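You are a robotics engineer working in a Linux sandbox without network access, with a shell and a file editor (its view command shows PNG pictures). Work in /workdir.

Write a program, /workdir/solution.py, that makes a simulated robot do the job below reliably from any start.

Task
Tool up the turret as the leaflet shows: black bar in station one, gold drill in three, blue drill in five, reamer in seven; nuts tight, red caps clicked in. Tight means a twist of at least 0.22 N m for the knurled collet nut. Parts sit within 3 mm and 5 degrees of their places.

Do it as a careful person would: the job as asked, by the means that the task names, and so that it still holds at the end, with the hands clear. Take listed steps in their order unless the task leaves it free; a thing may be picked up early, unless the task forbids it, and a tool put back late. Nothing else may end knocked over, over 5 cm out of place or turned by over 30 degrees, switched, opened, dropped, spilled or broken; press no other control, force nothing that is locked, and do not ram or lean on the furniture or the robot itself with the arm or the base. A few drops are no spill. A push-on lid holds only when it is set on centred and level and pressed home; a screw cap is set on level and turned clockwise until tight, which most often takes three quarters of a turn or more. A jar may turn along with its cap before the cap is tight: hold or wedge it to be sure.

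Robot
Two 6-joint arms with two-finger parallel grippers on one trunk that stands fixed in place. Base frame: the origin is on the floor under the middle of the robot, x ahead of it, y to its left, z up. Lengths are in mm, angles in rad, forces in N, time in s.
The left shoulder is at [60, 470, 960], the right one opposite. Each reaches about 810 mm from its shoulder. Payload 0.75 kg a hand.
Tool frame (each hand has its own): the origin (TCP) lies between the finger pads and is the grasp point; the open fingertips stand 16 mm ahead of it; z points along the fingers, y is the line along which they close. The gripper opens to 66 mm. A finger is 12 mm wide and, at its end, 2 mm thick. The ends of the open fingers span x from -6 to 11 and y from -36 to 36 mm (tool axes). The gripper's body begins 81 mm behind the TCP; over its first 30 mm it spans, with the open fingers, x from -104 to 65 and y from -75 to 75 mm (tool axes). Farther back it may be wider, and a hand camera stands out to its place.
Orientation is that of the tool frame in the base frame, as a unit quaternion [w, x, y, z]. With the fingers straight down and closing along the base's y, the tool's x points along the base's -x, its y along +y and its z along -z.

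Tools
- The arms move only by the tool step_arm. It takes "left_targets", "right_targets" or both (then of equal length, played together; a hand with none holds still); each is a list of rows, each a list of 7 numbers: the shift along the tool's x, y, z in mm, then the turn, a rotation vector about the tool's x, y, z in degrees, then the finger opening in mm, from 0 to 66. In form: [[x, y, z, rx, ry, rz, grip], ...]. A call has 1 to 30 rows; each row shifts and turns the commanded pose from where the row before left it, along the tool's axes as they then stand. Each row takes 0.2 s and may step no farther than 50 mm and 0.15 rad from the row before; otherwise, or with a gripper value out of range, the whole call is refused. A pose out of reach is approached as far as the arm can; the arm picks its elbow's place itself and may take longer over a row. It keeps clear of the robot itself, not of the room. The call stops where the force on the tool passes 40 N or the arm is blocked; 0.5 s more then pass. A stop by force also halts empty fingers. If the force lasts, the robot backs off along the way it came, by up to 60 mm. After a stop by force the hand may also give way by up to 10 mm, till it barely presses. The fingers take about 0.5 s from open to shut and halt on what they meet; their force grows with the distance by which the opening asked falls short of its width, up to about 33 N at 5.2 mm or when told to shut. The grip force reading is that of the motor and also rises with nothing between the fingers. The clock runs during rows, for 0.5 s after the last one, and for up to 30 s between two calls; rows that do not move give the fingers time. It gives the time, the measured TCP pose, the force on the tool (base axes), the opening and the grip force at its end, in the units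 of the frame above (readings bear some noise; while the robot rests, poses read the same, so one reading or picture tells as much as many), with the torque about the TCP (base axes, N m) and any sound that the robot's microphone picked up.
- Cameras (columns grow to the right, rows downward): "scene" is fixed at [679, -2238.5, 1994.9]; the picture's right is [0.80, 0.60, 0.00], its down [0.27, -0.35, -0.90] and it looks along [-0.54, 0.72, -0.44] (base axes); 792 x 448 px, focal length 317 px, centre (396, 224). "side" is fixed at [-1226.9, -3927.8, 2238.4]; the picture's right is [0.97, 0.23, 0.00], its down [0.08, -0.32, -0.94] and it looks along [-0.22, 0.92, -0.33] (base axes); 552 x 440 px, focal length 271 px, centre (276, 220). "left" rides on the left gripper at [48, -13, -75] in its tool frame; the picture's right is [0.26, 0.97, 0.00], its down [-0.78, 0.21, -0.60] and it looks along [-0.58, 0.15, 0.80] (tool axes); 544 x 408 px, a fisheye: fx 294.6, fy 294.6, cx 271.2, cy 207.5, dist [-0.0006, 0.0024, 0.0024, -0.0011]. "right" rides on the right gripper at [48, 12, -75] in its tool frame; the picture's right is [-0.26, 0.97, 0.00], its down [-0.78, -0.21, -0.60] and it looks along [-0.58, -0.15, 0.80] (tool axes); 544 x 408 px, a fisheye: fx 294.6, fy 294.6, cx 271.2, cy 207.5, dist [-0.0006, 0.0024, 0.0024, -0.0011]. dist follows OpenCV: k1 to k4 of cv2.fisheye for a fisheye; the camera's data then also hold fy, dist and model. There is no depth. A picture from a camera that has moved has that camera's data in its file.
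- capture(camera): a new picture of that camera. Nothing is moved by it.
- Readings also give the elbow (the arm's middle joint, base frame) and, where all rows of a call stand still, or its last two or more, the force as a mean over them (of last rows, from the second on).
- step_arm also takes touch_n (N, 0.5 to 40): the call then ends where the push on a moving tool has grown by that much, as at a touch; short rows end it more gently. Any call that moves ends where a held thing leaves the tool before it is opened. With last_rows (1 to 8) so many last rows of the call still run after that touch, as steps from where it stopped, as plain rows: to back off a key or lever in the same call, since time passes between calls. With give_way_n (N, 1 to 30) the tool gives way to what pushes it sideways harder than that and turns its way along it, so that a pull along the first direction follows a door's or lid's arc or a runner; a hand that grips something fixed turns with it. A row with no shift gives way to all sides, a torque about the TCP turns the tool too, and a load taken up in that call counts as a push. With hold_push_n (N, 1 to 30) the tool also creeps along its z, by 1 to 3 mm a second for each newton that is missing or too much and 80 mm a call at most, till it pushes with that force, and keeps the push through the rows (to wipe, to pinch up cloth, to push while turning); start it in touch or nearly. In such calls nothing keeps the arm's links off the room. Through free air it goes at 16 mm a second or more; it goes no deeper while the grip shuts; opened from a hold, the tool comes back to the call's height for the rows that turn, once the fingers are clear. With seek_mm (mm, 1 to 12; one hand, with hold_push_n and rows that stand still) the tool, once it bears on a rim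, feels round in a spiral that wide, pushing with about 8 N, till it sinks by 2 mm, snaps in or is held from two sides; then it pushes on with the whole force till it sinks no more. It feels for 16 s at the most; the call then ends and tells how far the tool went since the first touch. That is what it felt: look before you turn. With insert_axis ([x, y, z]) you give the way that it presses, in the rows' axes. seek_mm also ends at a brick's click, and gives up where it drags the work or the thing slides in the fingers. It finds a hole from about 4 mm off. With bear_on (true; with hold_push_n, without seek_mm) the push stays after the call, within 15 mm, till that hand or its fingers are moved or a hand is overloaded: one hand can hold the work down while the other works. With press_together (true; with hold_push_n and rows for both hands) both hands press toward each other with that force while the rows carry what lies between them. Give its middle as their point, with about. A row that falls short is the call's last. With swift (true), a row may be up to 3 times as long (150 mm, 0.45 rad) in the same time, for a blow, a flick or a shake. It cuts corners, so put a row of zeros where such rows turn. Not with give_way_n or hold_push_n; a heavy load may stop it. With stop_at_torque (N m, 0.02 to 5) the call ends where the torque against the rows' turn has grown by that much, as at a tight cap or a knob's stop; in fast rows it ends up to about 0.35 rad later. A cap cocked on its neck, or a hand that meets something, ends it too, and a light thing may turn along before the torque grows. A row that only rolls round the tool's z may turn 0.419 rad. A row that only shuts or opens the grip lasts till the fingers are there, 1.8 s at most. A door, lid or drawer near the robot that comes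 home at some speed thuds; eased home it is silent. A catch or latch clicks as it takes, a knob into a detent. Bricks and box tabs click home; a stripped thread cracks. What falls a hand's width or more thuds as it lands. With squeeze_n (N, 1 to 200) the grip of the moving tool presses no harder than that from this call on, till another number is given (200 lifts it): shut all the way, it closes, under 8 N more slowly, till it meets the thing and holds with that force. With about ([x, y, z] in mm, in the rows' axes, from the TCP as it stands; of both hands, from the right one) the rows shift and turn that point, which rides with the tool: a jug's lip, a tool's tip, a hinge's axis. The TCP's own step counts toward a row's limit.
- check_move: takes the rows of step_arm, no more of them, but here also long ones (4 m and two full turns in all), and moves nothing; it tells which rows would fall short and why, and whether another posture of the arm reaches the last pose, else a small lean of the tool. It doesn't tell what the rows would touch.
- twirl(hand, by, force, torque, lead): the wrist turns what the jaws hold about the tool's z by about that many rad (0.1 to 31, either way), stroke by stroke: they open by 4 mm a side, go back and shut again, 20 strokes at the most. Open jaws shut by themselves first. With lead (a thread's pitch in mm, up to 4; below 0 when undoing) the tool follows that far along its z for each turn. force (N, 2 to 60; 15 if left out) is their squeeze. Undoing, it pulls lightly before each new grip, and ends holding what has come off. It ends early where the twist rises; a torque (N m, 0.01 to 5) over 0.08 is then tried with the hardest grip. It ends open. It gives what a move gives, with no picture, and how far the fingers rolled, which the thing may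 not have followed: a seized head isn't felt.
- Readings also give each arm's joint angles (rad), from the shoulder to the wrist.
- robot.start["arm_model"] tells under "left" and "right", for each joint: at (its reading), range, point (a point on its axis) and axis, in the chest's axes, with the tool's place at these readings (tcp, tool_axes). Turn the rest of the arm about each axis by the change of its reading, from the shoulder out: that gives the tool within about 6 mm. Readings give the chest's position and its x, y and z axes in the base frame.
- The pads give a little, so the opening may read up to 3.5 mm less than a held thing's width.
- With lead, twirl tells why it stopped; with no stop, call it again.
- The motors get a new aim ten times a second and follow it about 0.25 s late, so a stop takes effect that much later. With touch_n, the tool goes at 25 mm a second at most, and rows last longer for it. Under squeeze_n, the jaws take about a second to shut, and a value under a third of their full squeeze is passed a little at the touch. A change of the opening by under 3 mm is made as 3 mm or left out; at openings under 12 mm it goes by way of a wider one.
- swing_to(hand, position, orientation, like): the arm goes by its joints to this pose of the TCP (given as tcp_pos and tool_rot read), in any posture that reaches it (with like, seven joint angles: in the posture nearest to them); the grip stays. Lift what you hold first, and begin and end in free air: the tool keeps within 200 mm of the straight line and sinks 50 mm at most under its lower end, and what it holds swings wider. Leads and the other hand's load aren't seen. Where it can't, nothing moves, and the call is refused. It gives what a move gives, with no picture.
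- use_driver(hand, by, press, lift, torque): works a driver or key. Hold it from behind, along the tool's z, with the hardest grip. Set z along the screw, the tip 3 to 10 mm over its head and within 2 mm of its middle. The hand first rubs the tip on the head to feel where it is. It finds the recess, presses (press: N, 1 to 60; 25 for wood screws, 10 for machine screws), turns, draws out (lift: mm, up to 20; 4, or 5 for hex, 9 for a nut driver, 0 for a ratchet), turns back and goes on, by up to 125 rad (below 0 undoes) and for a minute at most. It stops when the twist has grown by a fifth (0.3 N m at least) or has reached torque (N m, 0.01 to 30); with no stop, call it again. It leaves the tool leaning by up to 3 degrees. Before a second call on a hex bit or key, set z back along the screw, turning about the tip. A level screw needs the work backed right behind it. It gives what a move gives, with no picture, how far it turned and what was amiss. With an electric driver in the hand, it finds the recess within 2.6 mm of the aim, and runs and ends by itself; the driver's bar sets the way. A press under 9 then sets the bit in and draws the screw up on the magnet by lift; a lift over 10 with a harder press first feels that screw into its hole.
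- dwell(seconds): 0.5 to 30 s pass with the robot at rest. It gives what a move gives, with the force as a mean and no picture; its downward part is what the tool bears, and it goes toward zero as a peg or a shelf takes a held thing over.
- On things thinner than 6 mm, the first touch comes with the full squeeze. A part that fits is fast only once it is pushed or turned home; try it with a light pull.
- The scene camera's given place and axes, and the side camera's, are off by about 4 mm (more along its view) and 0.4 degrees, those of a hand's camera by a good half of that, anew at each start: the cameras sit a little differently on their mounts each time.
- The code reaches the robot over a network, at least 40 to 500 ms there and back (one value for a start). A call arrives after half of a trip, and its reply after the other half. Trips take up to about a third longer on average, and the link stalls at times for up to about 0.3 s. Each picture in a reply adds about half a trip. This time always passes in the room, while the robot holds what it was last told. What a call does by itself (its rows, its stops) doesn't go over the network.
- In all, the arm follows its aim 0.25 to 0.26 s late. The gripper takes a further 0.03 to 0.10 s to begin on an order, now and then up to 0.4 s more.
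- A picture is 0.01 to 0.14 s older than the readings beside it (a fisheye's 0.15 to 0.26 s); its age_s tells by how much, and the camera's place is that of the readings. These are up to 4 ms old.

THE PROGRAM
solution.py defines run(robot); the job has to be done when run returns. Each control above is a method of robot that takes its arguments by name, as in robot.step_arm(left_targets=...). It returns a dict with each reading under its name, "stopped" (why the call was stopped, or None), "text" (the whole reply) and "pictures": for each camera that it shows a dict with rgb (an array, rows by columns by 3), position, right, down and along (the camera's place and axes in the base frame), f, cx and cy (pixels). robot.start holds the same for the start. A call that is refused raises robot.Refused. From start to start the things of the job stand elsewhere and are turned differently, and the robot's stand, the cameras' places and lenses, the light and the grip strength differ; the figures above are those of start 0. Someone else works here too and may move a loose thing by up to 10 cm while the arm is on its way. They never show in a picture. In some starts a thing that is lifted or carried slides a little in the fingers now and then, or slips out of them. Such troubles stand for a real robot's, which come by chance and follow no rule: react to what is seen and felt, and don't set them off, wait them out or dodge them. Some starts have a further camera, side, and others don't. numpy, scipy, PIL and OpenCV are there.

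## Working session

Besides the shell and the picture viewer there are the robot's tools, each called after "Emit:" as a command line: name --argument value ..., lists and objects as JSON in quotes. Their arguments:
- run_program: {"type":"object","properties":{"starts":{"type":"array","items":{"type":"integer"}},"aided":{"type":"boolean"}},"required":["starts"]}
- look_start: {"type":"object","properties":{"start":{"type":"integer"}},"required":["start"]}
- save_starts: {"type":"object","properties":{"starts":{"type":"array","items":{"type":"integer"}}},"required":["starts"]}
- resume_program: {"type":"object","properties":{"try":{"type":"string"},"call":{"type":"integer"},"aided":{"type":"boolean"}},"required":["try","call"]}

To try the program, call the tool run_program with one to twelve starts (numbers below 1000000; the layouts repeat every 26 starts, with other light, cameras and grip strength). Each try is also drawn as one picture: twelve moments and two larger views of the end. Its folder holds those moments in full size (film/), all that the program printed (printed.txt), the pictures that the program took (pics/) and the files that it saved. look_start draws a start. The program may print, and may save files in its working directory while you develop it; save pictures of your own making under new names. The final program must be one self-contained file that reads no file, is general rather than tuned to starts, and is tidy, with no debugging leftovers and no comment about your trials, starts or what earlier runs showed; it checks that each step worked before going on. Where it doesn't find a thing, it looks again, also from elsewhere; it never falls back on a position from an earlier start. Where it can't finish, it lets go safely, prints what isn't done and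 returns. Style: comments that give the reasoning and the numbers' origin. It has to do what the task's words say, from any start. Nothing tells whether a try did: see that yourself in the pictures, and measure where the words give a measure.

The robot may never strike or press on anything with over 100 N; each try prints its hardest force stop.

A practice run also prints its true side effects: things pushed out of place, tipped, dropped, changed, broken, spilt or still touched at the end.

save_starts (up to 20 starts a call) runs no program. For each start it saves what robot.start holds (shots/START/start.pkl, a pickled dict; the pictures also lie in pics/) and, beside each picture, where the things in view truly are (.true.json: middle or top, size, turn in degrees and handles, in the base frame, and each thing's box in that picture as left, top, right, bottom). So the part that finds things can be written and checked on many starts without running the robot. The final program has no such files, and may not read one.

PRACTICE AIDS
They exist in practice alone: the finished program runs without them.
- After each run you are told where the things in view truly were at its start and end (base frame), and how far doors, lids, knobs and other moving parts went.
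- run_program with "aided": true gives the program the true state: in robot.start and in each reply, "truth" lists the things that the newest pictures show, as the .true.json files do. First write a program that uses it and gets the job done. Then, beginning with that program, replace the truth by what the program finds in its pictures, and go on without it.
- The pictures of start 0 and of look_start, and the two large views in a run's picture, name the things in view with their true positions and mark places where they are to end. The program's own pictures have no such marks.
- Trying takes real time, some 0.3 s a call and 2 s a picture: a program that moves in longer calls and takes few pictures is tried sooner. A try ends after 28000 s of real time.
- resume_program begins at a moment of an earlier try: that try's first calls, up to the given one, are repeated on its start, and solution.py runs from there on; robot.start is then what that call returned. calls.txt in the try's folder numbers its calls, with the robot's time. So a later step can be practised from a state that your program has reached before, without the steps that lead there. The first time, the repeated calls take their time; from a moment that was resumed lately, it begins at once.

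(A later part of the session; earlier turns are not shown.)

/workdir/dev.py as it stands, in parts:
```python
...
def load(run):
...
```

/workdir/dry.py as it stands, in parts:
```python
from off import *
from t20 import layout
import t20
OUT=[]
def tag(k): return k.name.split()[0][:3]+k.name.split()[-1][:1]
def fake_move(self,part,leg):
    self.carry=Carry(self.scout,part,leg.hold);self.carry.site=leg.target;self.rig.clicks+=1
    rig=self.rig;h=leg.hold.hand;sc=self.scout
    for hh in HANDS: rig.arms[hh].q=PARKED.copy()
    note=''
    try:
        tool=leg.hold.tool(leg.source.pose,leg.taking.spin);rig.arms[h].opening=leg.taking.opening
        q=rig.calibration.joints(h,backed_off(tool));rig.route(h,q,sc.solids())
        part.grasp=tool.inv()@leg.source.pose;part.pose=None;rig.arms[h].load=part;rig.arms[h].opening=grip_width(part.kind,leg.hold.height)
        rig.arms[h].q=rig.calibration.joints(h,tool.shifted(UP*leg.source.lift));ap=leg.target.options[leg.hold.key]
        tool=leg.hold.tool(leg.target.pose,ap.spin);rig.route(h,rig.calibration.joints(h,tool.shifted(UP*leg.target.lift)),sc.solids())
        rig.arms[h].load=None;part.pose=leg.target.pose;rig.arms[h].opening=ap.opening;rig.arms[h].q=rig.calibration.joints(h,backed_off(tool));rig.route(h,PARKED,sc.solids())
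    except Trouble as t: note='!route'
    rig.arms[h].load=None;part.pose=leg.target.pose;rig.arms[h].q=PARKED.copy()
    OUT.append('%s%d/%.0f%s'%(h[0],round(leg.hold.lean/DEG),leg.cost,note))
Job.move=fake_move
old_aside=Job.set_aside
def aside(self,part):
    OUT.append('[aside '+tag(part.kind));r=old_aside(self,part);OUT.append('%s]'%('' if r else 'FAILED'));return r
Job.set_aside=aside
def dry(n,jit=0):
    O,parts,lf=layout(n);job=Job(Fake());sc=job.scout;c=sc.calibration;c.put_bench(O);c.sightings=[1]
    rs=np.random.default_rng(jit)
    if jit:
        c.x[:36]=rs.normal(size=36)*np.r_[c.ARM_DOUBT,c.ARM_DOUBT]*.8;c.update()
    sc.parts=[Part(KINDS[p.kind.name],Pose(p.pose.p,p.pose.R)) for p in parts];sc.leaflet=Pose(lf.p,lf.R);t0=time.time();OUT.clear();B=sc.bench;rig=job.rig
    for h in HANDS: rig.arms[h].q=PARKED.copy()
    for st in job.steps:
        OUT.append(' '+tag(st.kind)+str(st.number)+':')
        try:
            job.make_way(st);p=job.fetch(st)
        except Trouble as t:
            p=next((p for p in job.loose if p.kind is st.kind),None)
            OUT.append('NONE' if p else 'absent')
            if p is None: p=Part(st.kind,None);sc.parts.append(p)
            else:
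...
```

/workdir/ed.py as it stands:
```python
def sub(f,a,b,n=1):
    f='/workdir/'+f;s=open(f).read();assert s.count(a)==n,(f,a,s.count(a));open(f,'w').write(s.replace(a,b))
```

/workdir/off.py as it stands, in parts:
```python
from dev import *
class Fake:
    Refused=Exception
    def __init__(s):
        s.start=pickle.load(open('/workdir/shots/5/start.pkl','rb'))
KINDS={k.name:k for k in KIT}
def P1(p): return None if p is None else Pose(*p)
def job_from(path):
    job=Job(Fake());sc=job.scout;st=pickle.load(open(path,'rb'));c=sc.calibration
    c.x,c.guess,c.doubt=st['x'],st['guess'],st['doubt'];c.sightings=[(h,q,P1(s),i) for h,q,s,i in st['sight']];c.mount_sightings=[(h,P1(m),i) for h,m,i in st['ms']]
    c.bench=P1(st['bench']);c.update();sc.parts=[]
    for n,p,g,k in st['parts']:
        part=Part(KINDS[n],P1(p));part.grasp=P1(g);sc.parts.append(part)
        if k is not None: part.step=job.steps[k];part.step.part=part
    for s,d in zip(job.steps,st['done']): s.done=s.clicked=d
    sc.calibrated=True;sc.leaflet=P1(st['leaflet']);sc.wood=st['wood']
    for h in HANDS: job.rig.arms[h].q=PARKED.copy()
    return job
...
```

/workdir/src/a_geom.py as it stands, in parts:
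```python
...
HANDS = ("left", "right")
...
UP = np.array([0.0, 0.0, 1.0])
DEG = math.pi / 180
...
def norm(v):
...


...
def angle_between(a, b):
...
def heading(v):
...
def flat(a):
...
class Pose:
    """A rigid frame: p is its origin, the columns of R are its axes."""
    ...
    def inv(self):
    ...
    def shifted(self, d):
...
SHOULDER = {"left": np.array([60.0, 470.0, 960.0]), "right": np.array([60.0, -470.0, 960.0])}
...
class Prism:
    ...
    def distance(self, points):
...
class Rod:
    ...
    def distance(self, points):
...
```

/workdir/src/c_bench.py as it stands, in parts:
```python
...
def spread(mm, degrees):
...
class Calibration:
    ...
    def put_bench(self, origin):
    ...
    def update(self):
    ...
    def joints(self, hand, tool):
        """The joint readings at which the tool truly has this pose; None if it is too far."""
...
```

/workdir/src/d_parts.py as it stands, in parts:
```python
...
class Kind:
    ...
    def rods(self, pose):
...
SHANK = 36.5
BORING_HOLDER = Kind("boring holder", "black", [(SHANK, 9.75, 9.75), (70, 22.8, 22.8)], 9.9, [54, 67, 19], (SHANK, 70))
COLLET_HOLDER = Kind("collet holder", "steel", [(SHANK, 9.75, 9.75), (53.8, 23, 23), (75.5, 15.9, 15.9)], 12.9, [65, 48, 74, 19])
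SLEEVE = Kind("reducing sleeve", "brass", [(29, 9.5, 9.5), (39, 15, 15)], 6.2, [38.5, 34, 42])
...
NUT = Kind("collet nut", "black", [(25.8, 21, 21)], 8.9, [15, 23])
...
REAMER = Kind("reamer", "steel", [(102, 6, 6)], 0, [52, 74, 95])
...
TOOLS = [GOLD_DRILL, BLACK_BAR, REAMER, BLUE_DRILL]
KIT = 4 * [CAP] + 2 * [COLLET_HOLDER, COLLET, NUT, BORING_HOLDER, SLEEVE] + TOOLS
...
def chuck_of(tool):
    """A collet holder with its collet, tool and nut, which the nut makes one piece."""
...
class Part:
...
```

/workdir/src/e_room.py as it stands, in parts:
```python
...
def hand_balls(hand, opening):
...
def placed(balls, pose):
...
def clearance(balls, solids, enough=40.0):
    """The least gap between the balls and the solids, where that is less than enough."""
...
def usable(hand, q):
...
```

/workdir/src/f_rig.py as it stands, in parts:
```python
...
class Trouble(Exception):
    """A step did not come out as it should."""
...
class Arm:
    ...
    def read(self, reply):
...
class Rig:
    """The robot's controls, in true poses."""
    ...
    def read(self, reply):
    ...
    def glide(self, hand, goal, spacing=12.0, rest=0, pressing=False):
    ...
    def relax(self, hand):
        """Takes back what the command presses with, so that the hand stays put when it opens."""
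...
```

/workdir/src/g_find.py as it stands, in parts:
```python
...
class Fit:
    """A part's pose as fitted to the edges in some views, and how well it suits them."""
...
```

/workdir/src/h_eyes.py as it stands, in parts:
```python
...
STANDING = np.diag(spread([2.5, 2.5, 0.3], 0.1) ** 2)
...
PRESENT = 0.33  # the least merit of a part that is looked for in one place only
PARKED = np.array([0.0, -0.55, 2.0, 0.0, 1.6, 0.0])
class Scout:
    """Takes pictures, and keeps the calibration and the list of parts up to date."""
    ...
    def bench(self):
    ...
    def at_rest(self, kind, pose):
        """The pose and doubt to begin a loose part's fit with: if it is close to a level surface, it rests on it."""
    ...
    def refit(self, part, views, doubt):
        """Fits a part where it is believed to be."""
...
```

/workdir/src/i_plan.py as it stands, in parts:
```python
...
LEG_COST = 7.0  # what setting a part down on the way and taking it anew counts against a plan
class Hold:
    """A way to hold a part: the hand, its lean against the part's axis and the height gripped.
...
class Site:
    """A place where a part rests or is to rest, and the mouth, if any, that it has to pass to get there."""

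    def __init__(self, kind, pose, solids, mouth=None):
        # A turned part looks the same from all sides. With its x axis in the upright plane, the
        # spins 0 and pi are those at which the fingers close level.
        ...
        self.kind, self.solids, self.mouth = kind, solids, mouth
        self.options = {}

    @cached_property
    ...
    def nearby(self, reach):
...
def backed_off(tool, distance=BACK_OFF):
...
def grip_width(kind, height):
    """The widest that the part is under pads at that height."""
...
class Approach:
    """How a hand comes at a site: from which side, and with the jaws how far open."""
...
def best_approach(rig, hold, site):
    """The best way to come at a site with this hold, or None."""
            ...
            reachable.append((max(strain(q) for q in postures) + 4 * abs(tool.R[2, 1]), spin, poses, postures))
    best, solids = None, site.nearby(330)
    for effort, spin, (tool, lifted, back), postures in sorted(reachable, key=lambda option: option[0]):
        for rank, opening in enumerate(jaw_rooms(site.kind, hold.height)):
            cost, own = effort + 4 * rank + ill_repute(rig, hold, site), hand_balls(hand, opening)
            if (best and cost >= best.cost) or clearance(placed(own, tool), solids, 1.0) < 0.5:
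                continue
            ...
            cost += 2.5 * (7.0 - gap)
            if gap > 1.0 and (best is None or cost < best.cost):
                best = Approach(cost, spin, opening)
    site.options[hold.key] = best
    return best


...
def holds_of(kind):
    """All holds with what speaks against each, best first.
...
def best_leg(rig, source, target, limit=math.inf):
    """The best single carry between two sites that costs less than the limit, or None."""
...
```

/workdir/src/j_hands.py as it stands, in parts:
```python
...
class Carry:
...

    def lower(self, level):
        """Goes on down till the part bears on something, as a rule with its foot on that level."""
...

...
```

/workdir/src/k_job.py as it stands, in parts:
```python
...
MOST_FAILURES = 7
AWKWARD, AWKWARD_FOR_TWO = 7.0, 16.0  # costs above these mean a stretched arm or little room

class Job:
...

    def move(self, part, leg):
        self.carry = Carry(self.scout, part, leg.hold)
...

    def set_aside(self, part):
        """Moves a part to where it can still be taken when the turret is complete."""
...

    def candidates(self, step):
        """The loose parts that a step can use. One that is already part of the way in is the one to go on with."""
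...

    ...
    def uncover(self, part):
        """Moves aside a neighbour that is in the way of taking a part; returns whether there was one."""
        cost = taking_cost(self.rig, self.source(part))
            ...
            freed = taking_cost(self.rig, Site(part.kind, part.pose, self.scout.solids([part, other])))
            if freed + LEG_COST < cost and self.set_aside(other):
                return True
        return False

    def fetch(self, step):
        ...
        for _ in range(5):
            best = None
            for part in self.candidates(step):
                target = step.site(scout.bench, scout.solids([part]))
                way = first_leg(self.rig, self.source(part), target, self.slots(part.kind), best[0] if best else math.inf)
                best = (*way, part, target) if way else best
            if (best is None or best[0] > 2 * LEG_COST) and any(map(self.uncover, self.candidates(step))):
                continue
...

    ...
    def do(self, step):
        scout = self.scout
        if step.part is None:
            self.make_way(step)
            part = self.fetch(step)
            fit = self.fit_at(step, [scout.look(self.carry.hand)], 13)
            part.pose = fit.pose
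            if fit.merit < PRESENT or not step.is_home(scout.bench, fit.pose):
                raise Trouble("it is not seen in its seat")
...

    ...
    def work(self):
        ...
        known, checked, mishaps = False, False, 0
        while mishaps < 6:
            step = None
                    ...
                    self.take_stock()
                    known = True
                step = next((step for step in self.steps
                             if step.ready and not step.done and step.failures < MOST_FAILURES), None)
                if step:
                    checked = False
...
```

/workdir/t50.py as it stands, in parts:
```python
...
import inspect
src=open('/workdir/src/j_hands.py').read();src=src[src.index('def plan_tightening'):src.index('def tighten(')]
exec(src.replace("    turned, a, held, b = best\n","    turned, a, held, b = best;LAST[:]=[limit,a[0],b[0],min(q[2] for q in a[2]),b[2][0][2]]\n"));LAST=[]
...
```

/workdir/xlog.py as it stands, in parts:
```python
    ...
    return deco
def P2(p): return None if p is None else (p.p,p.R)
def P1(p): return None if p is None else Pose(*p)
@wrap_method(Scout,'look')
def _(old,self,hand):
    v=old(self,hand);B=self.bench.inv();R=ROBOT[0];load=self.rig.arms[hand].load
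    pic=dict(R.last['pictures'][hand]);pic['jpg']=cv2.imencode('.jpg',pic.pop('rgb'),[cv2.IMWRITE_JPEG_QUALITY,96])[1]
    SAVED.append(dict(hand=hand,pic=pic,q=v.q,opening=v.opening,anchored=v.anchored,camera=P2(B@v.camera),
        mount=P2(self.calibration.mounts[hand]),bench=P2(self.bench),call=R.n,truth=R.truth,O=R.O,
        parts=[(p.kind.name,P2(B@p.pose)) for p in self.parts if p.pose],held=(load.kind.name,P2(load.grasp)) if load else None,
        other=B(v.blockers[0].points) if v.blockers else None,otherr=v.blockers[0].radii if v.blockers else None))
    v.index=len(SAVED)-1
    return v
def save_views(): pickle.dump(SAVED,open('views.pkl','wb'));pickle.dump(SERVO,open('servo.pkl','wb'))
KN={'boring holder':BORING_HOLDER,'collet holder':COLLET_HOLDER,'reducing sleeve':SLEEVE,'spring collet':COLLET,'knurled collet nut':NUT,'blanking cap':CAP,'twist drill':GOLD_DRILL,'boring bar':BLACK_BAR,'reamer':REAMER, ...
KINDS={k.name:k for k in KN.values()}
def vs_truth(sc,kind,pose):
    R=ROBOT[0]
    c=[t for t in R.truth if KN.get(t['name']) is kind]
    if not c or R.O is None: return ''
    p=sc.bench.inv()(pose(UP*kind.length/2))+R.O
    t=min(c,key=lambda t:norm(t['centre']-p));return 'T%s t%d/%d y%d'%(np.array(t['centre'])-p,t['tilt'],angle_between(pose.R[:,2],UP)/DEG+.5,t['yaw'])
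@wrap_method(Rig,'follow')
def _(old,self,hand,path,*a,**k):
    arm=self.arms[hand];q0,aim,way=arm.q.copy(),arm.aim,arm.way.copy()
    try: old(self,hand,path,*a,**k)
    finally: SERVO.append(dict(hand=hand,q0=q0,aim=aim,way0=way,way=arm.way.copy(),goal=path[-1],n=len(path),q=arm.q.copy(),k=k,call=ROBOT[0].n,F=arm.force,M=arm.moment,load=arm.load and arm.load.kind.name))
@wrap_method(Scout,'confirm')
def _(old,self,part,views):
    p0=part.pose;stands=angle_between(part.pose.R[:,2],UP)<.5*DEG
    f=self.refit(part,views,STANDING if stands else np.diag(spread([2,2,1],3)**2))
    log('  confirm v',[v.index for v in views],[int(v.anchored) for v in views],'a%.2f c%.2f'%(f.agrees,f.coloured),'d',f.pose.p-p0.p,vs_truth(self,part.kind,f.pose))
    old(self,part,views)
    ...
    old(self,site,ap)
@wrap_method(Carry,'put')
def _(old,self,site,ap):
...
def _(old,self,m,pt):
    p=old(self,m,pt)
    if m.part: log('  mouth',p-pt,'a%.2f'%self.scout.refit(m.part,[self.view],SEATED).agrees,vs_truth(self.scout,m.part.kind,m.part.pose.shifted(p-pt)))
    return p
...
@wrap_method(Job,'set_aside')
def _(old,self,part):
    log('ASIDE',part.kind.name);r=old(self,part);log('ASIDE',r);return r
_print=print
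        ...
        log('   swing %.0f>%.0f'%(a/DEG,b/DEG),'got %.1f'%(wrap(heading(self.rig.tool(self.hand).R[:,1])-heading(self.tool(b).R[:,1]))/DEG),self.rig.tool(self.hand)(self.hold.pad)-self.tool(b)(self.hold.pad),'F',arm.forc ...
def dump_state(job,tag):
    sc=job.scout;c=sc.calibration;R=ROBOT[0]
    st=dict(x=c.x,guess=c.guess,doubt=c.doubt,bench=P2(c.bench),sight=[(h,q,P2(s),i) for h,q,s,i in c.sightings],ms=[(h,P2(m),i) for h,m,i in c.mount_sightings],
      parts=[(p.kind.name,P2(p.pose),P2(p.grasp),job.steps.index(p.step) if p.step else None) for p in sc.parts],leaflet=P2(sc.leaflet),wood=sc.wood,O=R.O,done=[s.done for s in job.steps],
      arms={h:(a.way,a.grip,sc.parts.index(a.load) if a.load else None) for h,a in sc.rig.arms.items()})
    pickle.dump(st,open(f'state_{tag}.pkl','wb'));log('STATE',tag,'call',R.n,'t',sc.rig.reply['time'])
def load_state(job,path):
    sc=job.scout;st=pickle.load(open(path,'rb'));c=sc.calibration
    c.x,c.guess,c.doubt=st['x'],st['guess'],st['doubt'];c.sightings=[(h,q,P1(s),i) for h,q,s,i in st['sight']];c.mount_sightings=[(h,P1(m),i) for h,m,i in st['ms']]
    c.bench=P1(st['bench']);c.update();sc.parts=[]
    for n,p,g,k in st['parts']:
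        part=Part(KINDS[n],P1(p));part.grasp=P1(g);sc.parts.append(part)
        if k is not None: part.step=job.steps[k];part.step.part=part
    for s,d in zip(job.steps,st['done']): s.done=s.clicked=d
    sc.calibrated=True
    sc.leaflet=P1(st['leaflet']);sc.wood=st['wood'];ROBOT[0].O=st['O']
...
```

```bash
cd /workdir && cat > /tmp/e3.py <<'E'
import sys; sys.path.insert(0,'/workdir')
from ed import sub
sub('src/k_job.py','AWKWARD, AWKWARD_FOR_TWO = 7.0, 16.0','AWKWARD, AWKWARD_FOR_TWO = 7.0, 27.0')
open('/workdir/src/i_plan.py','a').write('''

DIP = 18.0  # how deep a tool goes into the bore of a part that it drags


def best_drag(rig, stick, source):
    """How to drag a part with a tool dipped into its bore, from their two sites.

    Returns the cost, the tool's carry and the place where the part then stands; or None.
    """
    kind, pose = source.kind, source.pose
    site = Site(stick.kind, Pose(pose(UP * (kind.length - DIP))), source.solids + kind.rods(pose))
    leg = best_leg(rig, stick, site)
    if leg is None:
        return None
    hand, tool = leg.hold.hand, leg.hold.tool(site.pose, site.options[leg.hold.key].spin)
    balls = np.vstack([placed(hand_balls(hand, 12), tool), placed(kind.balls, pose.shifted(8 * UP))])
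    room, ends = clearance(balls, source.solids, 7.0) - 1, []
    for towards in np.arange(24) * 15 * DEG:
        for shift in np.outer(np.arange(10, 160, 10), flat(towards)):
            if (clearance(balls + [*shift, 0], source.solids, room) < room
                    or not usable(hand, rig.calibration.joints(hand, tool.shifted(shift)))):
                break
            ends.append(pose.p + shift)
    ends.sort(key=lambda end: min(norm(end - shoulder) for shoulder in SHOULDER.values()))
    return min(((leg.cost + taking_cost(rig, Site(kind, Pose(end), source.solids)) + norm(end - pose.p) / 100, leg, end)
                for end in ends[:30:2]), key=lambda drag: drag[0], default=None)
''')
sub('src/j_hands.py','''    def lower(self, level):''','''    def drag(self, other, end):
        """Dips the held tool into the bore of a loose part and draws that along to the end place."""
        top = UP * other.kind.length
        # Rubbing on the rim would only push the part about, so each try comes down afresh.
        for attempt in range(16):
            self.hover(other.pose(top))
            fit = self.scout.refit(other, [self.view], STANDING)
            other.pose = fit.pose if fit.agrees > PRESENT else other.pose
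            if self.feel_down(other.pose(top) + 0.5 * math.sqrt(attempt) * flat(2.4 * attempt), DIP, 0):
                break
        else:
            raise Trouble(f"the {self.kind.name} does not go into the {other.kind.name}")
        self.rig.relax(self.hand)
        for place in np.linspace(other.pose.p, end, math.ceil(norm(end - other.pose.p) / 12) + 1)[1:]:
            self.rig.glide(self.hand, self.tool_for(place + top - UP * DIP), rest=1)
        other.pose = Pose(self.foot() * [1, 1, 0] + UP * end[2])
        self.rise(DIP + 15)

    def lower(self, level):''')
sub('src/k_job.py','''    def candidates(self, step):''','''    def draw_near(self):
        """Drags the parts that stand out of reach to where a hand can take them."""
        scout = self.scout
        for part in self.loose:
            if not part.kind.bore or part.pose.R[2, 2] < 0.99 or abs(part.pose.p[2] - scout.bench.p[2]) > 1:
                continue
            limit = taking_cost(self.rig, Site(part.kind, part.pose, scout.solids(self.loose))) - LEG_COST
            drags = [(*drag, stick) for stick in self.loose if stick.kind in TOOLS and limit > AWKWARD
                     for drag in [best_drag(self.rig, self.source(stick), self.source(part))] if drag and drag[0] < limit]
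            if drags:
                _, leg, end, stick = min(drags, key=lambda drag: drag[0])
                self.carry = Carry(scout, stick, leg.hold)
                self.carry.take(leg.source, leg.taking)
                self.carry.bring_over(leg.target, leg.target.options[leg.hold.key])
                self.carry.drag(part, end)
                self.carry.put_away(self.slots(stick.kind))

    def candidates(self, step):''')
sub('src/k_job.py','''        while mishaps < 6:''','''        while mishaps < 8:''')
sub('src/k_job.py','''                    known = True
                step = next''','''                    known = True
                    if mishaps < 4:
                        self.draw_near()
                step = next''')
# ---- dev helpers
open('/workdir/state.py','w').write('''
def P2(p): return None if p is None else (p.p,p.R)
def P1(p): return None if p is None else Pose(*p)
def get_state(job):
    sc=job.scout;c=sc.calibration
    return dict(x=c.x,guess=c.guess,doubt=c.doubt,bench=P2(c.bench),sight=[(h,q,P2(s),i) for h,q,s,i in c.sightings],ms=[(h,P2(m),i) for h,m,i in c.mount_sightings],
      parts=[(p.kind.name,P2(p.pose),P2(p.grasp),job.steps.index(p.step) if p.step else None) for p in sc.parts],leaflet=P2(sc.leaflet),wood=sc.wood,done=[s.done for s in job.steps],
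      chucks=[(s.home,s.number,s.tight) for s in job.steps if isinstance(s,ChuckStep)],setbacks=[(p,h.hand,h.lean,h.height) for p,h in sc.rig.setbacks],
      arms={h:(a.way,a.grip,sc.parts.index(a.load) if a.load else None) for h,a in sc.rig.arms.items()})
def set_state(job,st):
    sc=job.scout;c=sc.calibration
    c.x,c.guess,c.doubt=st['x'],st['guess'],st['doubt'];c.sightings=[(h,q,P1(s),i) for h,q,s,i in st['sight']];c.mount_sightings=[(h,P1(m),i) for h,m,i in st['ms']]
    c.bench=P1(st['bench']);c.update();sc.parts=[]
    for home,number,tight in st.get('chucks',[]):
        step=next(s for s in job.steps if s.kind is NUT and s.number==home);ch=ChuckStep(chuck_of(step.over.kind),home);ch.number,ch.tight=number,tight
        job.steps.insert(job.steps.index(step),ch);sc.kit.append(ch.kind)
        for j in (step,step.over,step.over.into,step.into): job.steps.remove(j);sc.kit.remove(j.kind)
    K={k.name:k for k in sc.kit}
    for n,p,g,k in st['parts']:
        part=Part(K[n],P1(p));part.grasp=P1(g);sc.parts.append(part)
        if k is not None: job.steps[k].accept(part)
    for s,d in zip(job.steps,st['done']): s.done=s.clicked=d
    sc.calibrated=True;sc.leaflet=P1(st['leaflet']);sc.wood=st['wood'];sc.rig.setbacks=[(p,Hold(*h)) for p,*h in st.get('setbacks',[])]
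    for h,(w,g,l) in st['arms'].items():
        a=sc.rig.arms[h];a.way,a.grip,a.load=w,g,None if l is None else sc.parts[l]
''')
s=open('/workdir/xlog.py').read()
a=s.index('def dump_state(');
s=s[:a]+'''def dump_state(job,tag):
    R=ROBOT[0];pickle.dump(dict(get_state(job),O=R.O),open(f'state_{tag}.pkl','wb'));log('STATE',tag,'call',R.n,'t',job.rig.reply['time'])
def load_state(job,path):
    st=pickle.load(open(path,'rb'));set_state(job,st);ROBOT[0].O=st['O']
COUNT=[0]
@wrap_method(Job,'do')
def _(old,self,step):
    dump_state(self,str(COUNT[0]));COUNT[0]+=1;log('DO',step,step.number,'f',step.failures);old(self,step)
@wrap_method(Job,'draw_near')
def _(old,self):
    dump_state(self,'s%d'%self.stocktakings);old(self)
@wrap_method(Carry,'drag')
def _(old,self,other,end):
    B=self.scout.bench.inv();log('DRAG',other.kind.name,B(other.pose.p),B(end),'call',ROBOT[0].n);old(self,other,end);log('DRAGGED',B(other.pose.p))
'''
s=s.replace('''def P2(p): return None if p is None else (p.p,p.R)
def P1(p): return None if p is None else Pose(*p)
''','')
s=s.replace('''    p0=part.pose;stands=angle_between(part.pose.R[:,2],UP)<.5*DEG
    f=self.refit(part,views,STANDING if stands else np.diag(spread([2,2,1],3)**2))
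''','''    p0=part.pose;f=Fit(part.kind,*self.at_rest(part.kind,part.pose),views,self.solids([part]),(7,4,3,2))
''').replace("@wrap_method(Carry,'put')","@wrap_method(Carry,'bring_over')").replace("    if m.part: log(","    if m and m.part: log(")
open('/workdir/xlog.py','w').write(s)
open('/workdir/off.py','w').write('''from dev import *
exec(open('/workdir/state.py').read())
class Fake:
    Refused=Exception
    def __init__(s):
        s.start=pickle.load(open('/workdir/shots/5/start.pkl','rb'))
KINDS={k.name:k for k in KIT}
def job_from(path):
    job=Job(Fake());set_state(job,pickle.load(open(path,'rb')))
    for h in HANDS: job.rig.arms[h].q=PARKED.copy()
    return job
def nearest(balls,solids,n=3):
    out=[]
    for s in solids:
        d=s.distance(balls[:,:3])-balls[:,3];i=d.argmin();out.append((round(float(d[i]),1),s.name,int(i),balls[i].round()))
    return sorted(out,key=lambda t:t[0])[:n]
''')
open('/workdir/dry.py','w').write('''from off import *
from t20 import layout
import dev,types
OUT=[]
def tag(k): return k.name.split()[0][:3]+k.name.split()[-1][:1]
def route(rig,h,q,sc):
    try: rig.route(h,q,sc.solids())
    except Trouble: OUT[-1]+='!route'
    rig.arms[h].q=q
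def take(self,site,ap):
    rig,h,part=self.rig,self.hand,self.part;rig.clicks+=1;self.c=ap.cost
    OUT.append('%s%d%s'%(h[0],round(self.hold.lean/DEG),'' if self.hold.height==part.kind.grips[0] else 'h%d'%self.hold.height))
    for hh in HANDS: rig.arms[hh].q=PARKED.copy()
    tool=self.hold.tool(site.pose,ap.spin);rig.arms[h].opening=ap.opening;route(rig,h,rig.calibration.joints(h,backed_off(tool)),self.scout)
    part.grasp=tool.inv()@site.pose;part.pose=None;rig.arms[h].load=part;rig.arms[h].opening=grip_width(part.kind,self.hold.height)
    rig.arms[h].q=rig.calibration.joints(h,tool.shifted(UP*site.lift))
def over(self,site,ap):
    rig,h=self.rig,self.hand;self.site,self.approach=site,ap;OUT[-1]+='/%.0f+%.0f'%(self.c,ap.cost)
    route(rig,h,rig.calibration.joints(h,self.hold.tool(site.pose,ap.spin).shifted(UP*site.lift)),self.scout)
def put(self,site,ap):
    over(self,site,ap);rig,h=self.rig,self.hand
    rig.arms[h].load=None;self.part.pose=site.pose;rig.arms[h].opening=ap.opening;rig.arms[h].q=rig.calibration.joints(h,backed_off(self.hold.tool(site.pose,ap.spin)));route(rig,h,PARKED,self.scout)
def drag(self,other,end):
    B=self.scout.bench.inv();OUT.append('DRAG(%s %d,%d>%d,%d by %s)'%(tag(other.kind),*B(other.pose.p)[:2],*B(end)[:2],tag(self.kind)));other.pose=Pose(end)
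Carry.take,Carry.put,Carry.bring_over,Carry.drag=take,put,over,drag
Carry.rise=Carry.look=lambda *a:None
Rig.relax=Scout.look=lambda *a:None
def fit_at(self,step,views,h): return types.SimpleNamespace(pose=step.pose(self.scout.bench).shifted(-UP*6*(views==['down'])),merit=1)
Job.fit_at=fit_at
def rd(scout,nut,seat):
    r=plan_run_down(scout,nut,seat);OUT.append('RUN:'+('%s%d/%.0f'%(r[1].hand[0],round(r[3]/DEG),r[0]) if r else 'NONE'));return 'down'
dev.run_down=rd
dev.tighten=lambda *r: OUT.append('T:'+','.join('%s%s%d'%(s.part.kind.name[7],s.hand[0],round(s.hold.lean/DEG)) for s in r))
old_aside=Job.set_aside
def aside(self,part):
    OUT.append('[aside '+tag(part.kind));r=old_aside(self,part);OUT.append('%s]'%('' if r else 'FAILED'));return r
Job.set_aside=aside
def fresh(n,jit=0):
    O,parts,lf=layout(n);job=Job(Fake());sc=job.scout;c=sc.calibration;c.put_bench(O);c.sightings=[1]
    if jit:
        c.x[:36]=np.random.default_rng(jit).normal(size=36)*np.r_[c.ARM_DOUBT,c.ARM_DOUBT]*.8;c.update()
    sc.parts=[Part(KINDS[p.kind.name],Pose(p.pose.p,p.pose.R)) for p in parts];sc.leaflet=Pose(lf.p,lf.R)
    for h in HANDS: job.rig.arms[h].q=PARKED.copy()
    return job
def dry(job,name,full=False):
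    t0=time.time();OUT.clear();sc=job.scout;B=sc.bench;job.draw_near();lines=[' '.join(OUT)]
    for _ in range(40):
        st=next((s for s in job.steps if s.ready and not s.done),None)
        if st is None: break
        OUT.clear();OUT.append(tag(st.kind)+str(st.number)+':')
        if not st.part and not job.candidates(st): sc.parts.append(Part(st.kind,st.pose(B)));st.accept(sc.parts[-1]);st.clicked=True
        try: job.do(st)
        except Trouble as t:
            OUT.append('NONE(%s)'%t)
            if not st.part: p=job.candidates(st)[0];OUT.append(str(B.inv()(p.middle).round()));p.pose=st.pose(B);st.accept(p);st.clicked=True
            else: st.done=True
        l=' '.join(OUT).replace(': ',':')
        import re
        if full or re.search(r'NONE|route|aside|[/+][7-9]\\b|[/+]\\d\\d\\b(?<!0)|[/+][1-4]0\\b(?!/)|chu\\w1',l): lines.append(l)
    print(name,B.p[:2].round(),'%.0fs'%(time.time()-t0),'  '.join(lines),flush=True)
    return job
if __name__=='__main__':
    for a in sys.argv[1:]:
        if a.endswith('pkl'): dry(job_from(a),a)
        else: dry(fresh(*map(int,a.split(':'))),a)
''')
E
python3 /tmp/e3.py && cat > ex14.py <<'E'
_run=run
def run(robot):
    global MOST_FAILURES
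    MOST_FAILURES=5
    try: _run(Spy(robot))
    finally: save_views()
E
python3 build.py state.py xlog.py ex14.py && (ulimit -v 3000000; timeout 550 python3 dry.py 7 9 2 13 > v/d0.txt 2>&1 & timeout 550 python3 dry.py 10 19 3 8 > v/d1.txt 2>&1; wait); cat v/d0.txt v/d1.txt | cut -c1-700
```

```text
7 [495.  70.] 31s   sprc3:[aside gold r30/0+0 ] [aside gold r30/0+0 ] [aside gold r30/0+0 ] [aside gold r30/0+0 ] [aside gold r30/0+0 ] NONE(it is still on its way) [ 137. -174.   19.]  chur1:l20/0+0 T:nr30,hl60  chur1:  reds1:NONE(there is no way to fetch it) [152. -53.  20.]
9 [495.  20.] 25s r50/1+5 DRAG(reds 165,-58>140,-101 by blud)/1+1  borh5:l30/0+8
2 [ 495. -130.] 23s   rear7:[aside coln l20h23/7+0 ] r30/0+0  chud1:r20/0+0 T:nr30,hl70  chud1:
13 [495.  20.] 23s   colh3:NONE(there is no way to fetch it) [ 81. 133.  22.]  borh5:l30/0+8
10 [495.  20.] 25s   borh5:l30/0+8  borh1:l80h67/3+3!route  reds1:NONE(there is no way to fetch it) [142.  32.  20.]
19 [495. -30.] 12s   coln3:[aside borh l30/0+0 ] l50h23/5+4 RUN:r180/3
3 [545.  20.] 21s   chur1:l30/0+0 T:nl30,hr70  chur1:  borh5:l40h67/0+23  reds5:r30/0+0 l40/1+14  reds1:r50h42/8+1
8 [445. 120.] 19s   chur1:l30/0+0 T:nl20,hr70  chur1:  borh5:[aside reds l30/2+0 ] l20/0+0
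```

```bash
cd /workdir && cat > t51.py <<'E'
from dry import *
from why import why
for a in sys.argv[1:]:
    n,x,y=map(int,a.split(','));job=fresh(n);B=job.scout.bench
    p=min(job.loose,key=lambda p:norm((B.inv()(p.middle)-[x,y,0])[:2]));print(n,B.p,p.kind.name,B.inv()(p.middle),p.pose.R[:,2],'leaflet',job.scout.leaflet.p,heading(job.scout.leaflet.R[:,0])/DEG)
    s=job.source(p);print('    cost',taking_cost(job.rig,s),'alone',taking_cost(job.rig,Site(p.kind,p.pose,job.scout.solids(job.loose))),'lift',s.lift);why(job.rig,s,3)
    for t in job.loose:
        if t.kind in TOOLS and p.pose.R[2,2]>.99:
            d=best_drag(job.rig,job.source(t),s);print('   ',t.kind.name,d and (round(d[0]),d[1].hold.key,round(d[1].cost),B.inv()(d[2])))
E
ulimit -v 3000000; timeout 550 python3 t51.py 7,137,-174 7,152,-53 10,142,32 13,81,133 3,190,-210
```

```text
7 [495.  70. 740.] spring collet [ 137. -174.   19.] [0. 0. 1.] leaflet [230.   0.   0.] 0.0
    cost inf alone 2.1472219493367604 lift 22.0
    gap 0.8 ('right', 25, 39.5, 40, np.float64(0.57), np.float64(8.7)) gold drill ball 115 pose 5
    gap 0.2 ('right', 30, 36, 5, np.float64(0.64), np.float64(6.9)) gold drill ball 105 pose 3
    gap 0.2 ('right', 30, 39.5, 5, np.float64(0.64), np.float64(6.8)) gold drill ball 105 pose 0
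    688 reachable
    gold drill (4, ('right', 0.524, 52, 10.0), 2, array([ 173.23, -309.23,    0.  ]))
    black bar (4, ('right', 0.524, 52, 10.0), 2, array([ 173.23, -309.23,    0.  ]))
    reamer (4, ('right', 0.524, 52, 10.0), 2, array([ 173.23, -309.23,    0.  ]))
    blue drill (4, ('right', 0.524, 52, 10.0), 2, array([ 173.23, -309.23,    0.  ]))
7 [495.  70. 740.] reducing sleeve [152.  -53.   19.5] [0. 0. 1.] leaflet [230.   0.   0.] 0.0
    cost inf alone inf lift 22.0
    gap -23.6 ('left', 55, 42, 310, np.float64(0.79), np.float64(6.7)) turret ball 116 pose 5
    gap -23.6 ('left', 55, 42, 335, np.float64(0.79), np.float64(6.7)) turret ball 116 pose 5
    gap -32.6 ('left', 60, 42, 310, np.float64(0.87), np.float64(7.0)) turret ball 116 pose 5
    34 reachableTraceback (most recent call last):
  File "/workdir/t51.py", line 9, in <module>
    d=best_drag(job.rig,job.source(t),s);print('   ',t.kind.name,d and (round(d[0]),d[1].hold.key,round(d[1].cost),B.inv()(d[2])))
                                                                        ~~~~~^^^^^^
OverflowError: cannot convert float infinity to integer
```

```bash
cd /workdir && cat > /tmp/e4.py <<'E'
import sys; sys.path.insert(0,'/workdir')
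from ed import sub
s=open('/workdir/src/i_plan.py').read()
a=s.index('def best_drag(')
s=s[:a]+'''def dipping(rig, stick, source):
    """The carry that takes a tool from its site into the bore of the part at another; or None."""
    foot = source.pose(UP * (source.kind.length - DIP))
    return best_leg(rig, stick, Site(stick.kind, Pose(foot), source.solids + source.kind.rods(source.pose)))


def best_drag(rig, leg, source, limit):
    """The best place that a straight drag can bring the part to; None if taking it there costs more than the limit."""
    kind, pose, hand, best = source.kind, source.pose, leg.hold.hand, None
    tool = leg.hold.tool(leg.target.pose, leg.target.options[leg.hold.key].spin)
    balls = np.vstack([placed(hand_balls(hand, 12), tool), placed(kind.balls, pose.shifted(8 * UP))])
    room = clearance(balls, source.solids, 7.0) - 1
    for towards in np.arange(24) * 15 * DEG:
        for way in range(10, 161, 10):
            shift = way * flat(towards)
            if (way / 100 > limit or clearance(balls + [*shift, 0], source.solids, room) < room
                    or not usable(hand, rig.calibration.joints(hand, tool.shifted(shift)))):
                break
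            cost = math.inf if way % 30 else way / 100 + taking_cost(rig, Site(kind, pose.shifted(shift), source.solids))
            if cost < limit:
                limit, best = cost, pose.p + shift
    return best
'''
open('/workdir/src/i_plan.py','w').write(s)
s=open('/workdir/src/k_job.py').read()
a=s.index('    def set_aside(');b=s.index('    def candidates(')
s=s[:a]+'''    def set_aside(self, part, neighbour=None):
        """Moves a part to where it can still be taken when the turret is complete, and the neighbour too."""
        bench, best = self.scout.bench, None
        source = self.source(part)
        built = [rod for step in self.steps if step.kind is not part.kind for rod in step.kind.rods(step.pose(bench))]
        for site in standing_rests(part.kind, bench, source.solids + built * part.kind.stands, self.slots(part.kind)):
            later = taking_cost(self.rig, site)
            if neighbour and later < AWKWARD:
                solids = self.scout.solids([part, neighbour]) + part.solids(site.pose)
                later = max(later, taking_cost(self.rig, Site(neighbour.kind, neighbour.pose, solids)) / 2)
            way = later < AWKWARD and norm(site.pose.p - part.pose.p) > 20 and first_leg(
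                self.rig, source, site, [], best[0] - later if best else math.inf)
            best = (way[0] + later, way[1]) if way else best
        if best:
            self.move(part, best[1])
        return bool(best)

    def drag(self, part, cost):
        """Drags a part that stands on the table to where taking it costs less; returns whether it could."""
        if not part.kind.bore or part.pose.R[2, 2] < 0.99 or abs(part.pose.p[2] - self.scout.bench.p[2]) > 1:
            return False
        source = self.source(part)
        legs = {stick: dipping(self.rig, self.source(stick), source) for stick in self.loose if stick.kind in TOOLS}
        stick = min((stick for stick in legs if legs[stick]), key=lambda stick: legs[stick].cost, default=None)
        end = stick and best_drag(self.rig, legs[stick], source, cost - LEG_COST)
        if end is not None:
            leg = legs[stick]
            self.carry = Carry(self.scout, stick, leg.hold)
            self.carry.take(leg.source, leg.taking)
            self.carry.bring_over(leg.target, leg.target.options[leg.hold.key])
            self.carry.drag(part, end)
            self.carry.put_away(self.slots(stick.kind))
        return end is not None

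    def draw_near(self):
        """Parts behind the turret can only be got at while it is still low, so they are seen to first."""
        for part in self.loose:
            cost = taking_cost(self.rig, Site(part.kind, part.pose, self.scout.solids(self.loose)))
            if cost > 2 * AWKWARD:
                self.drag(part, cost)

'''+s[b:]
s=s.replace('''        """Moves aside a neighbour that is in the way of taking a part; returns whether there was one."""''','''        """Makes a part easier to take, by moving a neighbour or dragging it off; returns whether it could."""''')
s=s.replace('''            if freed + LEG_COST < cost and self.set_aside(other):
                return True
        return False
''','''            if freed + LEG_COST < cost and self.set_aside(other, part):
                return True
        return cost > 2 * AWKWARD and self.drag(part, cost)
''')
open('/workdir/src/k_job.py','w').write(s)
sub('dry.py',"def aside(self,part):","def aside(self,part,*a):");sub('dry.py',"old_aside(self,part)","old_aside(self,part,*a)")
sub('xlog.py','''def _(old,self,part):
    log('ASIDE',part.kind.name);r=old(self,part);''','''def _(old,self,part,*a):
    log('ASIDE',part.kind.name);r=old(self,part,*a);''')
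s=open('/workdir/t51.py').read();open('/workdir/t51.py','w').write(s[:s.index('    for t in job.loose')])
E
python3 /tmp/e4.py; ulimit -v 3000000; (timeout 550 python3 dry.py 7 9 10 19 > v/d0.txt 2>&1 & timeout 550 python3 t51.py 13,81,133 3,190,-210 > v/d1.txt 2>&1; wait); cat v/d0.txt v/d1.txt | cut -c1-700
```

```text
7 [495.  70.] 25s   sprc3:[aside gold r70/2+6 ] r30/2+0  rear7:[aside gold l30/0+0 ] r70/1+6  chur1:l20/0+0 T:nr30,hl60  chur1:  reds1:r60h70/1+9 DRAG(reds 152,-53>128,-139 by blab)/1+1 r40/2+1
9 [495.  20.] 15s r50/1+5 DRAG(reds 165,-58>203,-202 by blud)/1+1  borh5:l30/0+8
10 [495.  20.] 21s   borh5:l30/0+8  borh1:l80h67/3+3!route  reds1:NONE(there is no way to fetch it) [142.  32.  20.]
19 [495. -30.] 11s   coln3:[aside borh l30/0+0 ] l50h23/5+4 RUN:r180/3
13 [495.  20. 740.] collet holder [ 81. 133.  22.] [-0.84  0.43  0.34] leaflet [230.   0.   0.] 0.0
    cost inf alone inf lift 47.0
    gap 2.5 ('left', -60, 19, 185, np.float64(0.64), np.float64(6.0)) turret ball 44 pose 5
    gap 0.5 ('left', -55, 19, 185, np.float64(0.86), np.float64(1.3)) turret ball 44 pose 5
    gap -0.2 ('left', -60, 19, 190, np.float64(0.66), np.float64(5.3)) holder rack ball 83 pose 5
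    1146 reachable
3 [545.  20. 740.] reducing sleeve [ 190.  -210.    19.5] [0. 0. 1.] leaflet [230.   0.   0.] 0.0
    cost 20.33314968927846 alone 6.609604800171344 lift 22.0
    gap 1.5 ('right', 50, 38.5, 40, np.float64(0.74), np.float64(5.6)) reamer ball 106 pose 2
    gap 1.5 ('right', 50, 42, 40, np.float64(0.75), np.float64(5.4)) reamer ball 106 pose 2
    gap -1.3 ('right', 50, 38.5, 35, np.float64(0.8), np.float64(5.6)) gold drill ball 103 pose 1
    198 reachable
```

```bash
cd /workdir && cat > t52.py <<'E'
from dry import *
for a in sys.argv[1:]:
    n,x,y=map(int,a.split(','));job=fresh(n);B=job.scout.bench;rig=job.rig
    p=min(job.loose,key=lambda p:norm((B.inv()(p.middle)-[x,y,0])[:2]));s=job.source(p)
    print(n,'near',[(tag(o.kind),B.inv()(o.middle).round().tolist()) for o in job.loose if norm(o.middle-p.middle)<190],'leaflet',job.scout.leaflet.p,heading(job.scout.leaflet.R[:,0])/DEG)
    for t in job.loose:
        if t.kind in TOOLS:
            l=dipping(rig,job.source(t),s);print('   ',t.kind.name,l and (round(l.cost),l.hold.key))
    site=Site(REAMER,Pose(p.pose(UP*(39-DIP))),s.solids+p.solids());print('  lift',site.lift,['%s%d/%d/%.0f'%(h.hand[0],round(h.lean/DEG),h.height,a.cost) for c,h in holds_of(REAMER) for a in [best_approach(rig,h,site)] if a][:14])
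    for yy in range(-150,151,50):
        print('%5d'%yy,' '.join('%3.0f'%min(99,taking_cost(rig,Site(p.kind,Pose(B([xx,yy,0])),s.solids))) if clearance(placed(p.kind.balls,Pose(B([xx,yy,6]))),s.solids)>3 else '  .' for xx in range(80,221,35)))
E
ulimit -v 3000000; timeout 550 python3 t52.py 10,142,32 7,152,-53
```

```text
10 near [('reds', [142.0, 32.0, 20.0]), ('borh', [147.0, 164.0, 35.0])] leaflet [230.   0.   0.] 0.0
    gold drill (16, ('right', 1.396, 100, 10.0))
    black bar None
    reamer None
    blue drill None
  lift 42.0 ['l40/52/2', 'l50/52/2', 'l60/52/3', 'l70/52/3', 'l40/74/3', 'l50/74/2', 'l60/74/2', 'l70/74/3', 'l40/95/4', 'l80/74/4', 'l50/95/1', 'l40/52/2', 'l60/95/2', 'l50/52/2']
 -150   6   3   3   4   7
 -100   .  14   3   7  99
  -50   .   .  99  99  99
    0   .   .  99  99  99
   50   .   .  99  18  99
  100   .  12  11  99  99
  150   .   .   .  11  14
7 near [('reds', [152.0, -53.0, 20.0]), ('sprc', [137.0, -174.0, 19.0]), ('gold', [60.0, -192.0, 61.0])] leaflet [230.   0.   0.] 0.0
    gold drill (13, ('right', 1.047, 74, 10.0))
    black bar (13, ('right', 1.222, 70, 10.0))
    reamer (13, ('right', 1.047, 74, 10.0))
    blue drill (13, ('right', 1.047, 68, 10.0))
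  lift 42.0 ['l50/52/5', 'l50/74/5', 'l60/74/5', 'r60/74/8', 'l70/74/4', 'r70/74/8', 'l50/95/4', 'l60/95/4', 'r60/95/7', 'l50/52/5', 'l70/95/4', 'r70/95/6', 'r60/52/8', 'l80/95/3']
 -150  43  99   .  99  99
 -100   .  20  99  99  99
  -50   .   .  99  99  99
    0   .   .  99  99  99
   50   .   .  33   4  99
  100   .   .   1   5   8
  150   .   .   .   1   3
```

```bash
cd /workdir && cat > /tmp/e5.py <<'E'
import sys; sys.path.insert(0,'/workdir')
from ed import sub
sub('src/d_parts.py','[65, 48, 74, 19]','[65, 48, 74, 19, 8]')
sub('src/d_parts.py','[54, 67, 19]','[54, 67, 19, 8]')
sub('src/i_plan.py','''    def __init__(self, kind, pose, solids, mouth=None):
''','''    def __init__(self, kind, pose, solids, mouth=None, limit=math.inf):
''')
sub('src/i_plan.py','''        self.options = {}
''','''        self.limit = limit  # the most that a way to come at it may cost
        self.options = {}
''')
sub('src/i_plan.py','''    best, solids = None, site.nearby(330)
''','''    best, limit, solids = None, site.limit, site.nearby(330)
''')
sub('src/i_plan.py','''            if (best and cost >= best.cost) or clearance''','''            if cost >= limit or clearance''')
sub('src/i_plan.py','''            if gap > 1.0 and (best is None or cost < best.cost):
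                best = Approach(cost, spin, opening)
''','''            if gap > 1.0 and cost < limit:
                best, limit = Approach(cost, spin, opening), cost
''')
s=open('/workdir/src/i_plan.py').read()
a=s.index('def dipping(');b=s.index('def best_drag(')
open('/workdir/src/i_plan.py','w').write(s[:a]+s[b:])
s=open('/workdir/src/k_job.py').read()
a=s.index('    def drag(');b=s.index('    def candidates(')
s=s[:a]+'''    def drag(self, part, cost, limit):
        """Drags a part over the table to where taking it costs less, with a tool dipped into its bore.

        The limit is on the cost of reaching it with the tool. Returns whether the part was dragged.
        """
        scout = self.scout
        if not part.kind.bore or part.pose.R[2, 2] < 0.99 or abs(part.pose.p[2] - scout.bench.p[2]) > 1:
            return False
        dipped = Pose(part.pose(UP * (part.kind.length - DIP)))
        for _ in range(3):
            way = self.best_way([stick for stick in self.loose if stick.kind in TOOLS],
                                lambda stick: Site(stick.kind, dipped, scout.solids([stick]), limit=limit))
            if way is None:
                break
            _, leg, stick, site = way
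            if leg.target is not site:
                self.move(stick, leg)
                continue
            end = best_drag(self.rig, leg, Site(part.kind, part.pose, scout.solids([part, stick])), cost - LEG_COST)
            if end is None:
                break
            self.carry = Carry(scout, stick, leg.hold)
            self.carry.take(leg.source, leg.taking)
            self.carry.bring_over(site, site.options[leg.hold.key])
            self.carry.drag(part, end)
            self.carry.put_away(self.slots(stick.kind))
            return True
        return False

    def draw_near(self):
        """Parts behind the turret can only be got at while it is still low, so they are seen to early."""
        for part in self.loose:
            cost = taking_cost(self.rig, Site(part.kind, part.pose, self.scout.solids(self.loose)))
            if cost > 2 * AWKWARD:
                self.drag(part, cost, AWKWARD)

'''+s[b:]
s=s.replace('''    def move(self, part, leg):''','''    def best_way(self, parts, site_for):
        """The cheapest way for one of the parts to its site: cost, first carry, part and site; or None."""
        best = None
        for part in parts:
            site = site_for(part)
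            way = first_leg(self.rig, self.source(part), site, self.slots(part.kind), best[0] if best else math.inf)
            best = (*way, part, site) if way else best
        return best

    def move(self, part, leg):''')
s=s.replace('''            best = None
            for part in self.candidates(step):
                target = step.site(scout.bench, scout.solids([part]))
                way = first_leg(self.rig, self.source(part), target, self.slots(part.kind), best[0] if best else math.inf)
                best = (*way, part, target) if way else best
''','''            best = self.best_way(self.candidates(step), lambda part: step.site(scout.bench, scout.solids([part])))
''')
s=s.replace("self.drag(part, cost)\n\n    def fetch","self.drag(part, cost, math.inf)\n\n    def fetch")
s=s.replace("if freed + LEG_COST < cost and self.set_aside(other, part):","if other.kind.stands and freed + LEG_COST < cost and self.set_aside(other, part):")
s=s.replace('''                    known = True
                    if mishaps < 4:
                        self.draw_near()
                step = next((step for step in self.steps
                             if step.ready and not step.done and step.failures < MOST_FAILURES), None)
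''','''                    known = True
                # A step that keeps failing waits for the others; they may clear the way for it.
                step = min((step for step in self.steps if step.ready and not step.done and step.failures < MOST_FAILURES),
                           key=lambda step: step.failures // 4, default=None)
''')
s=s.replace('''        if step.part is None:
            self.make_way(step)
''','''        if step.part is None:
            # The right hand can pass a tool to the left one only once there is a collet to stand it in.
            if step.failures < 2 and (step is self.steps[0] or step.kind in TOOLS):
                self.draw_near()
            self.make_way(step)
''').replace("mishaps < 8","mishaps < 6")
open('/workdir/src/k_job.py','w').write(s)
sub('dry.py','job.draw_near();','');sub('dry.py','NONE|route','NONE|DRAG|route')
s=open('/workdir/xlog.py').read();a=s.index("@wrap_method(Job,'draw_near')");b=s.index("@wrap_method(Carry,'drag')");open('/workdir/xlog.py','w').write(s[:a]+s[b:])
E
python3 /tmp/e5.py; ulimit -v 3000000; (timeout 550 python3 dry.py 7 9 19 > v/d0.txt 2>&1 & timeout 550 python3 dry.py 10 13 24 > v/d1.txt 2>&1; wait); cat v/d0.txt v/d1.txt | cut -c1-700
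```

```text
7 [495.  70.] 58s   redc2:r80h74/2+6 DRAG(reds 152,-53>122,-104 by gold)/2+2 r20/0+0  sprc3:[aside reds r40h42/18+0 ] r40/1+1 DRAG(sprc 137,-174>108,-166 by gold)/1+1 r30/0+0 DRAG(sprc 108,-166>100,-137 by gold)/0+0 r30/0+0 DRAG(sprc 100,-137>108,-166 by gold)/0+0 r30/0+0 DRAG(sprc 108,-166>100,-137 by gold)/0+0 r30/0+0 DRAG(sprc 100,-137>108,-166 by gold)/0+0 NONE(it is still on its way) [ 108. -166.   19.]  chur1:l20/0+0 T:nr30,hl60  chur1:
9 [495.  20.] 17s   redc2:r50/1+5 DRAG(reds 165,-58>203,-202 by blud)/1+1 l30/0+0  borh5:l30/0+8
19 [495. -30.] 13s   coln3:[aside borh l30/0+0 ] l50h23/5+4 RUN:r180/3
10 [495.  20.] 29s   rear7:r30/0+0 l40/0+2 DRAG(reds 142,32>142,92 by blud)/0+0 r50/1+2  gold3:[aside blud r30/0+0 ] r30/0+0  borh5:l30/0+8  borh1:l80h67/3+3!route
13 [495.  20.] 26s   colh3:NONE(there is no way to fetch it) [ 81. 133.  22.]  borh5:l30/0+8
24 [495.  20.] 30s   borh5:l30h67/4+10
```

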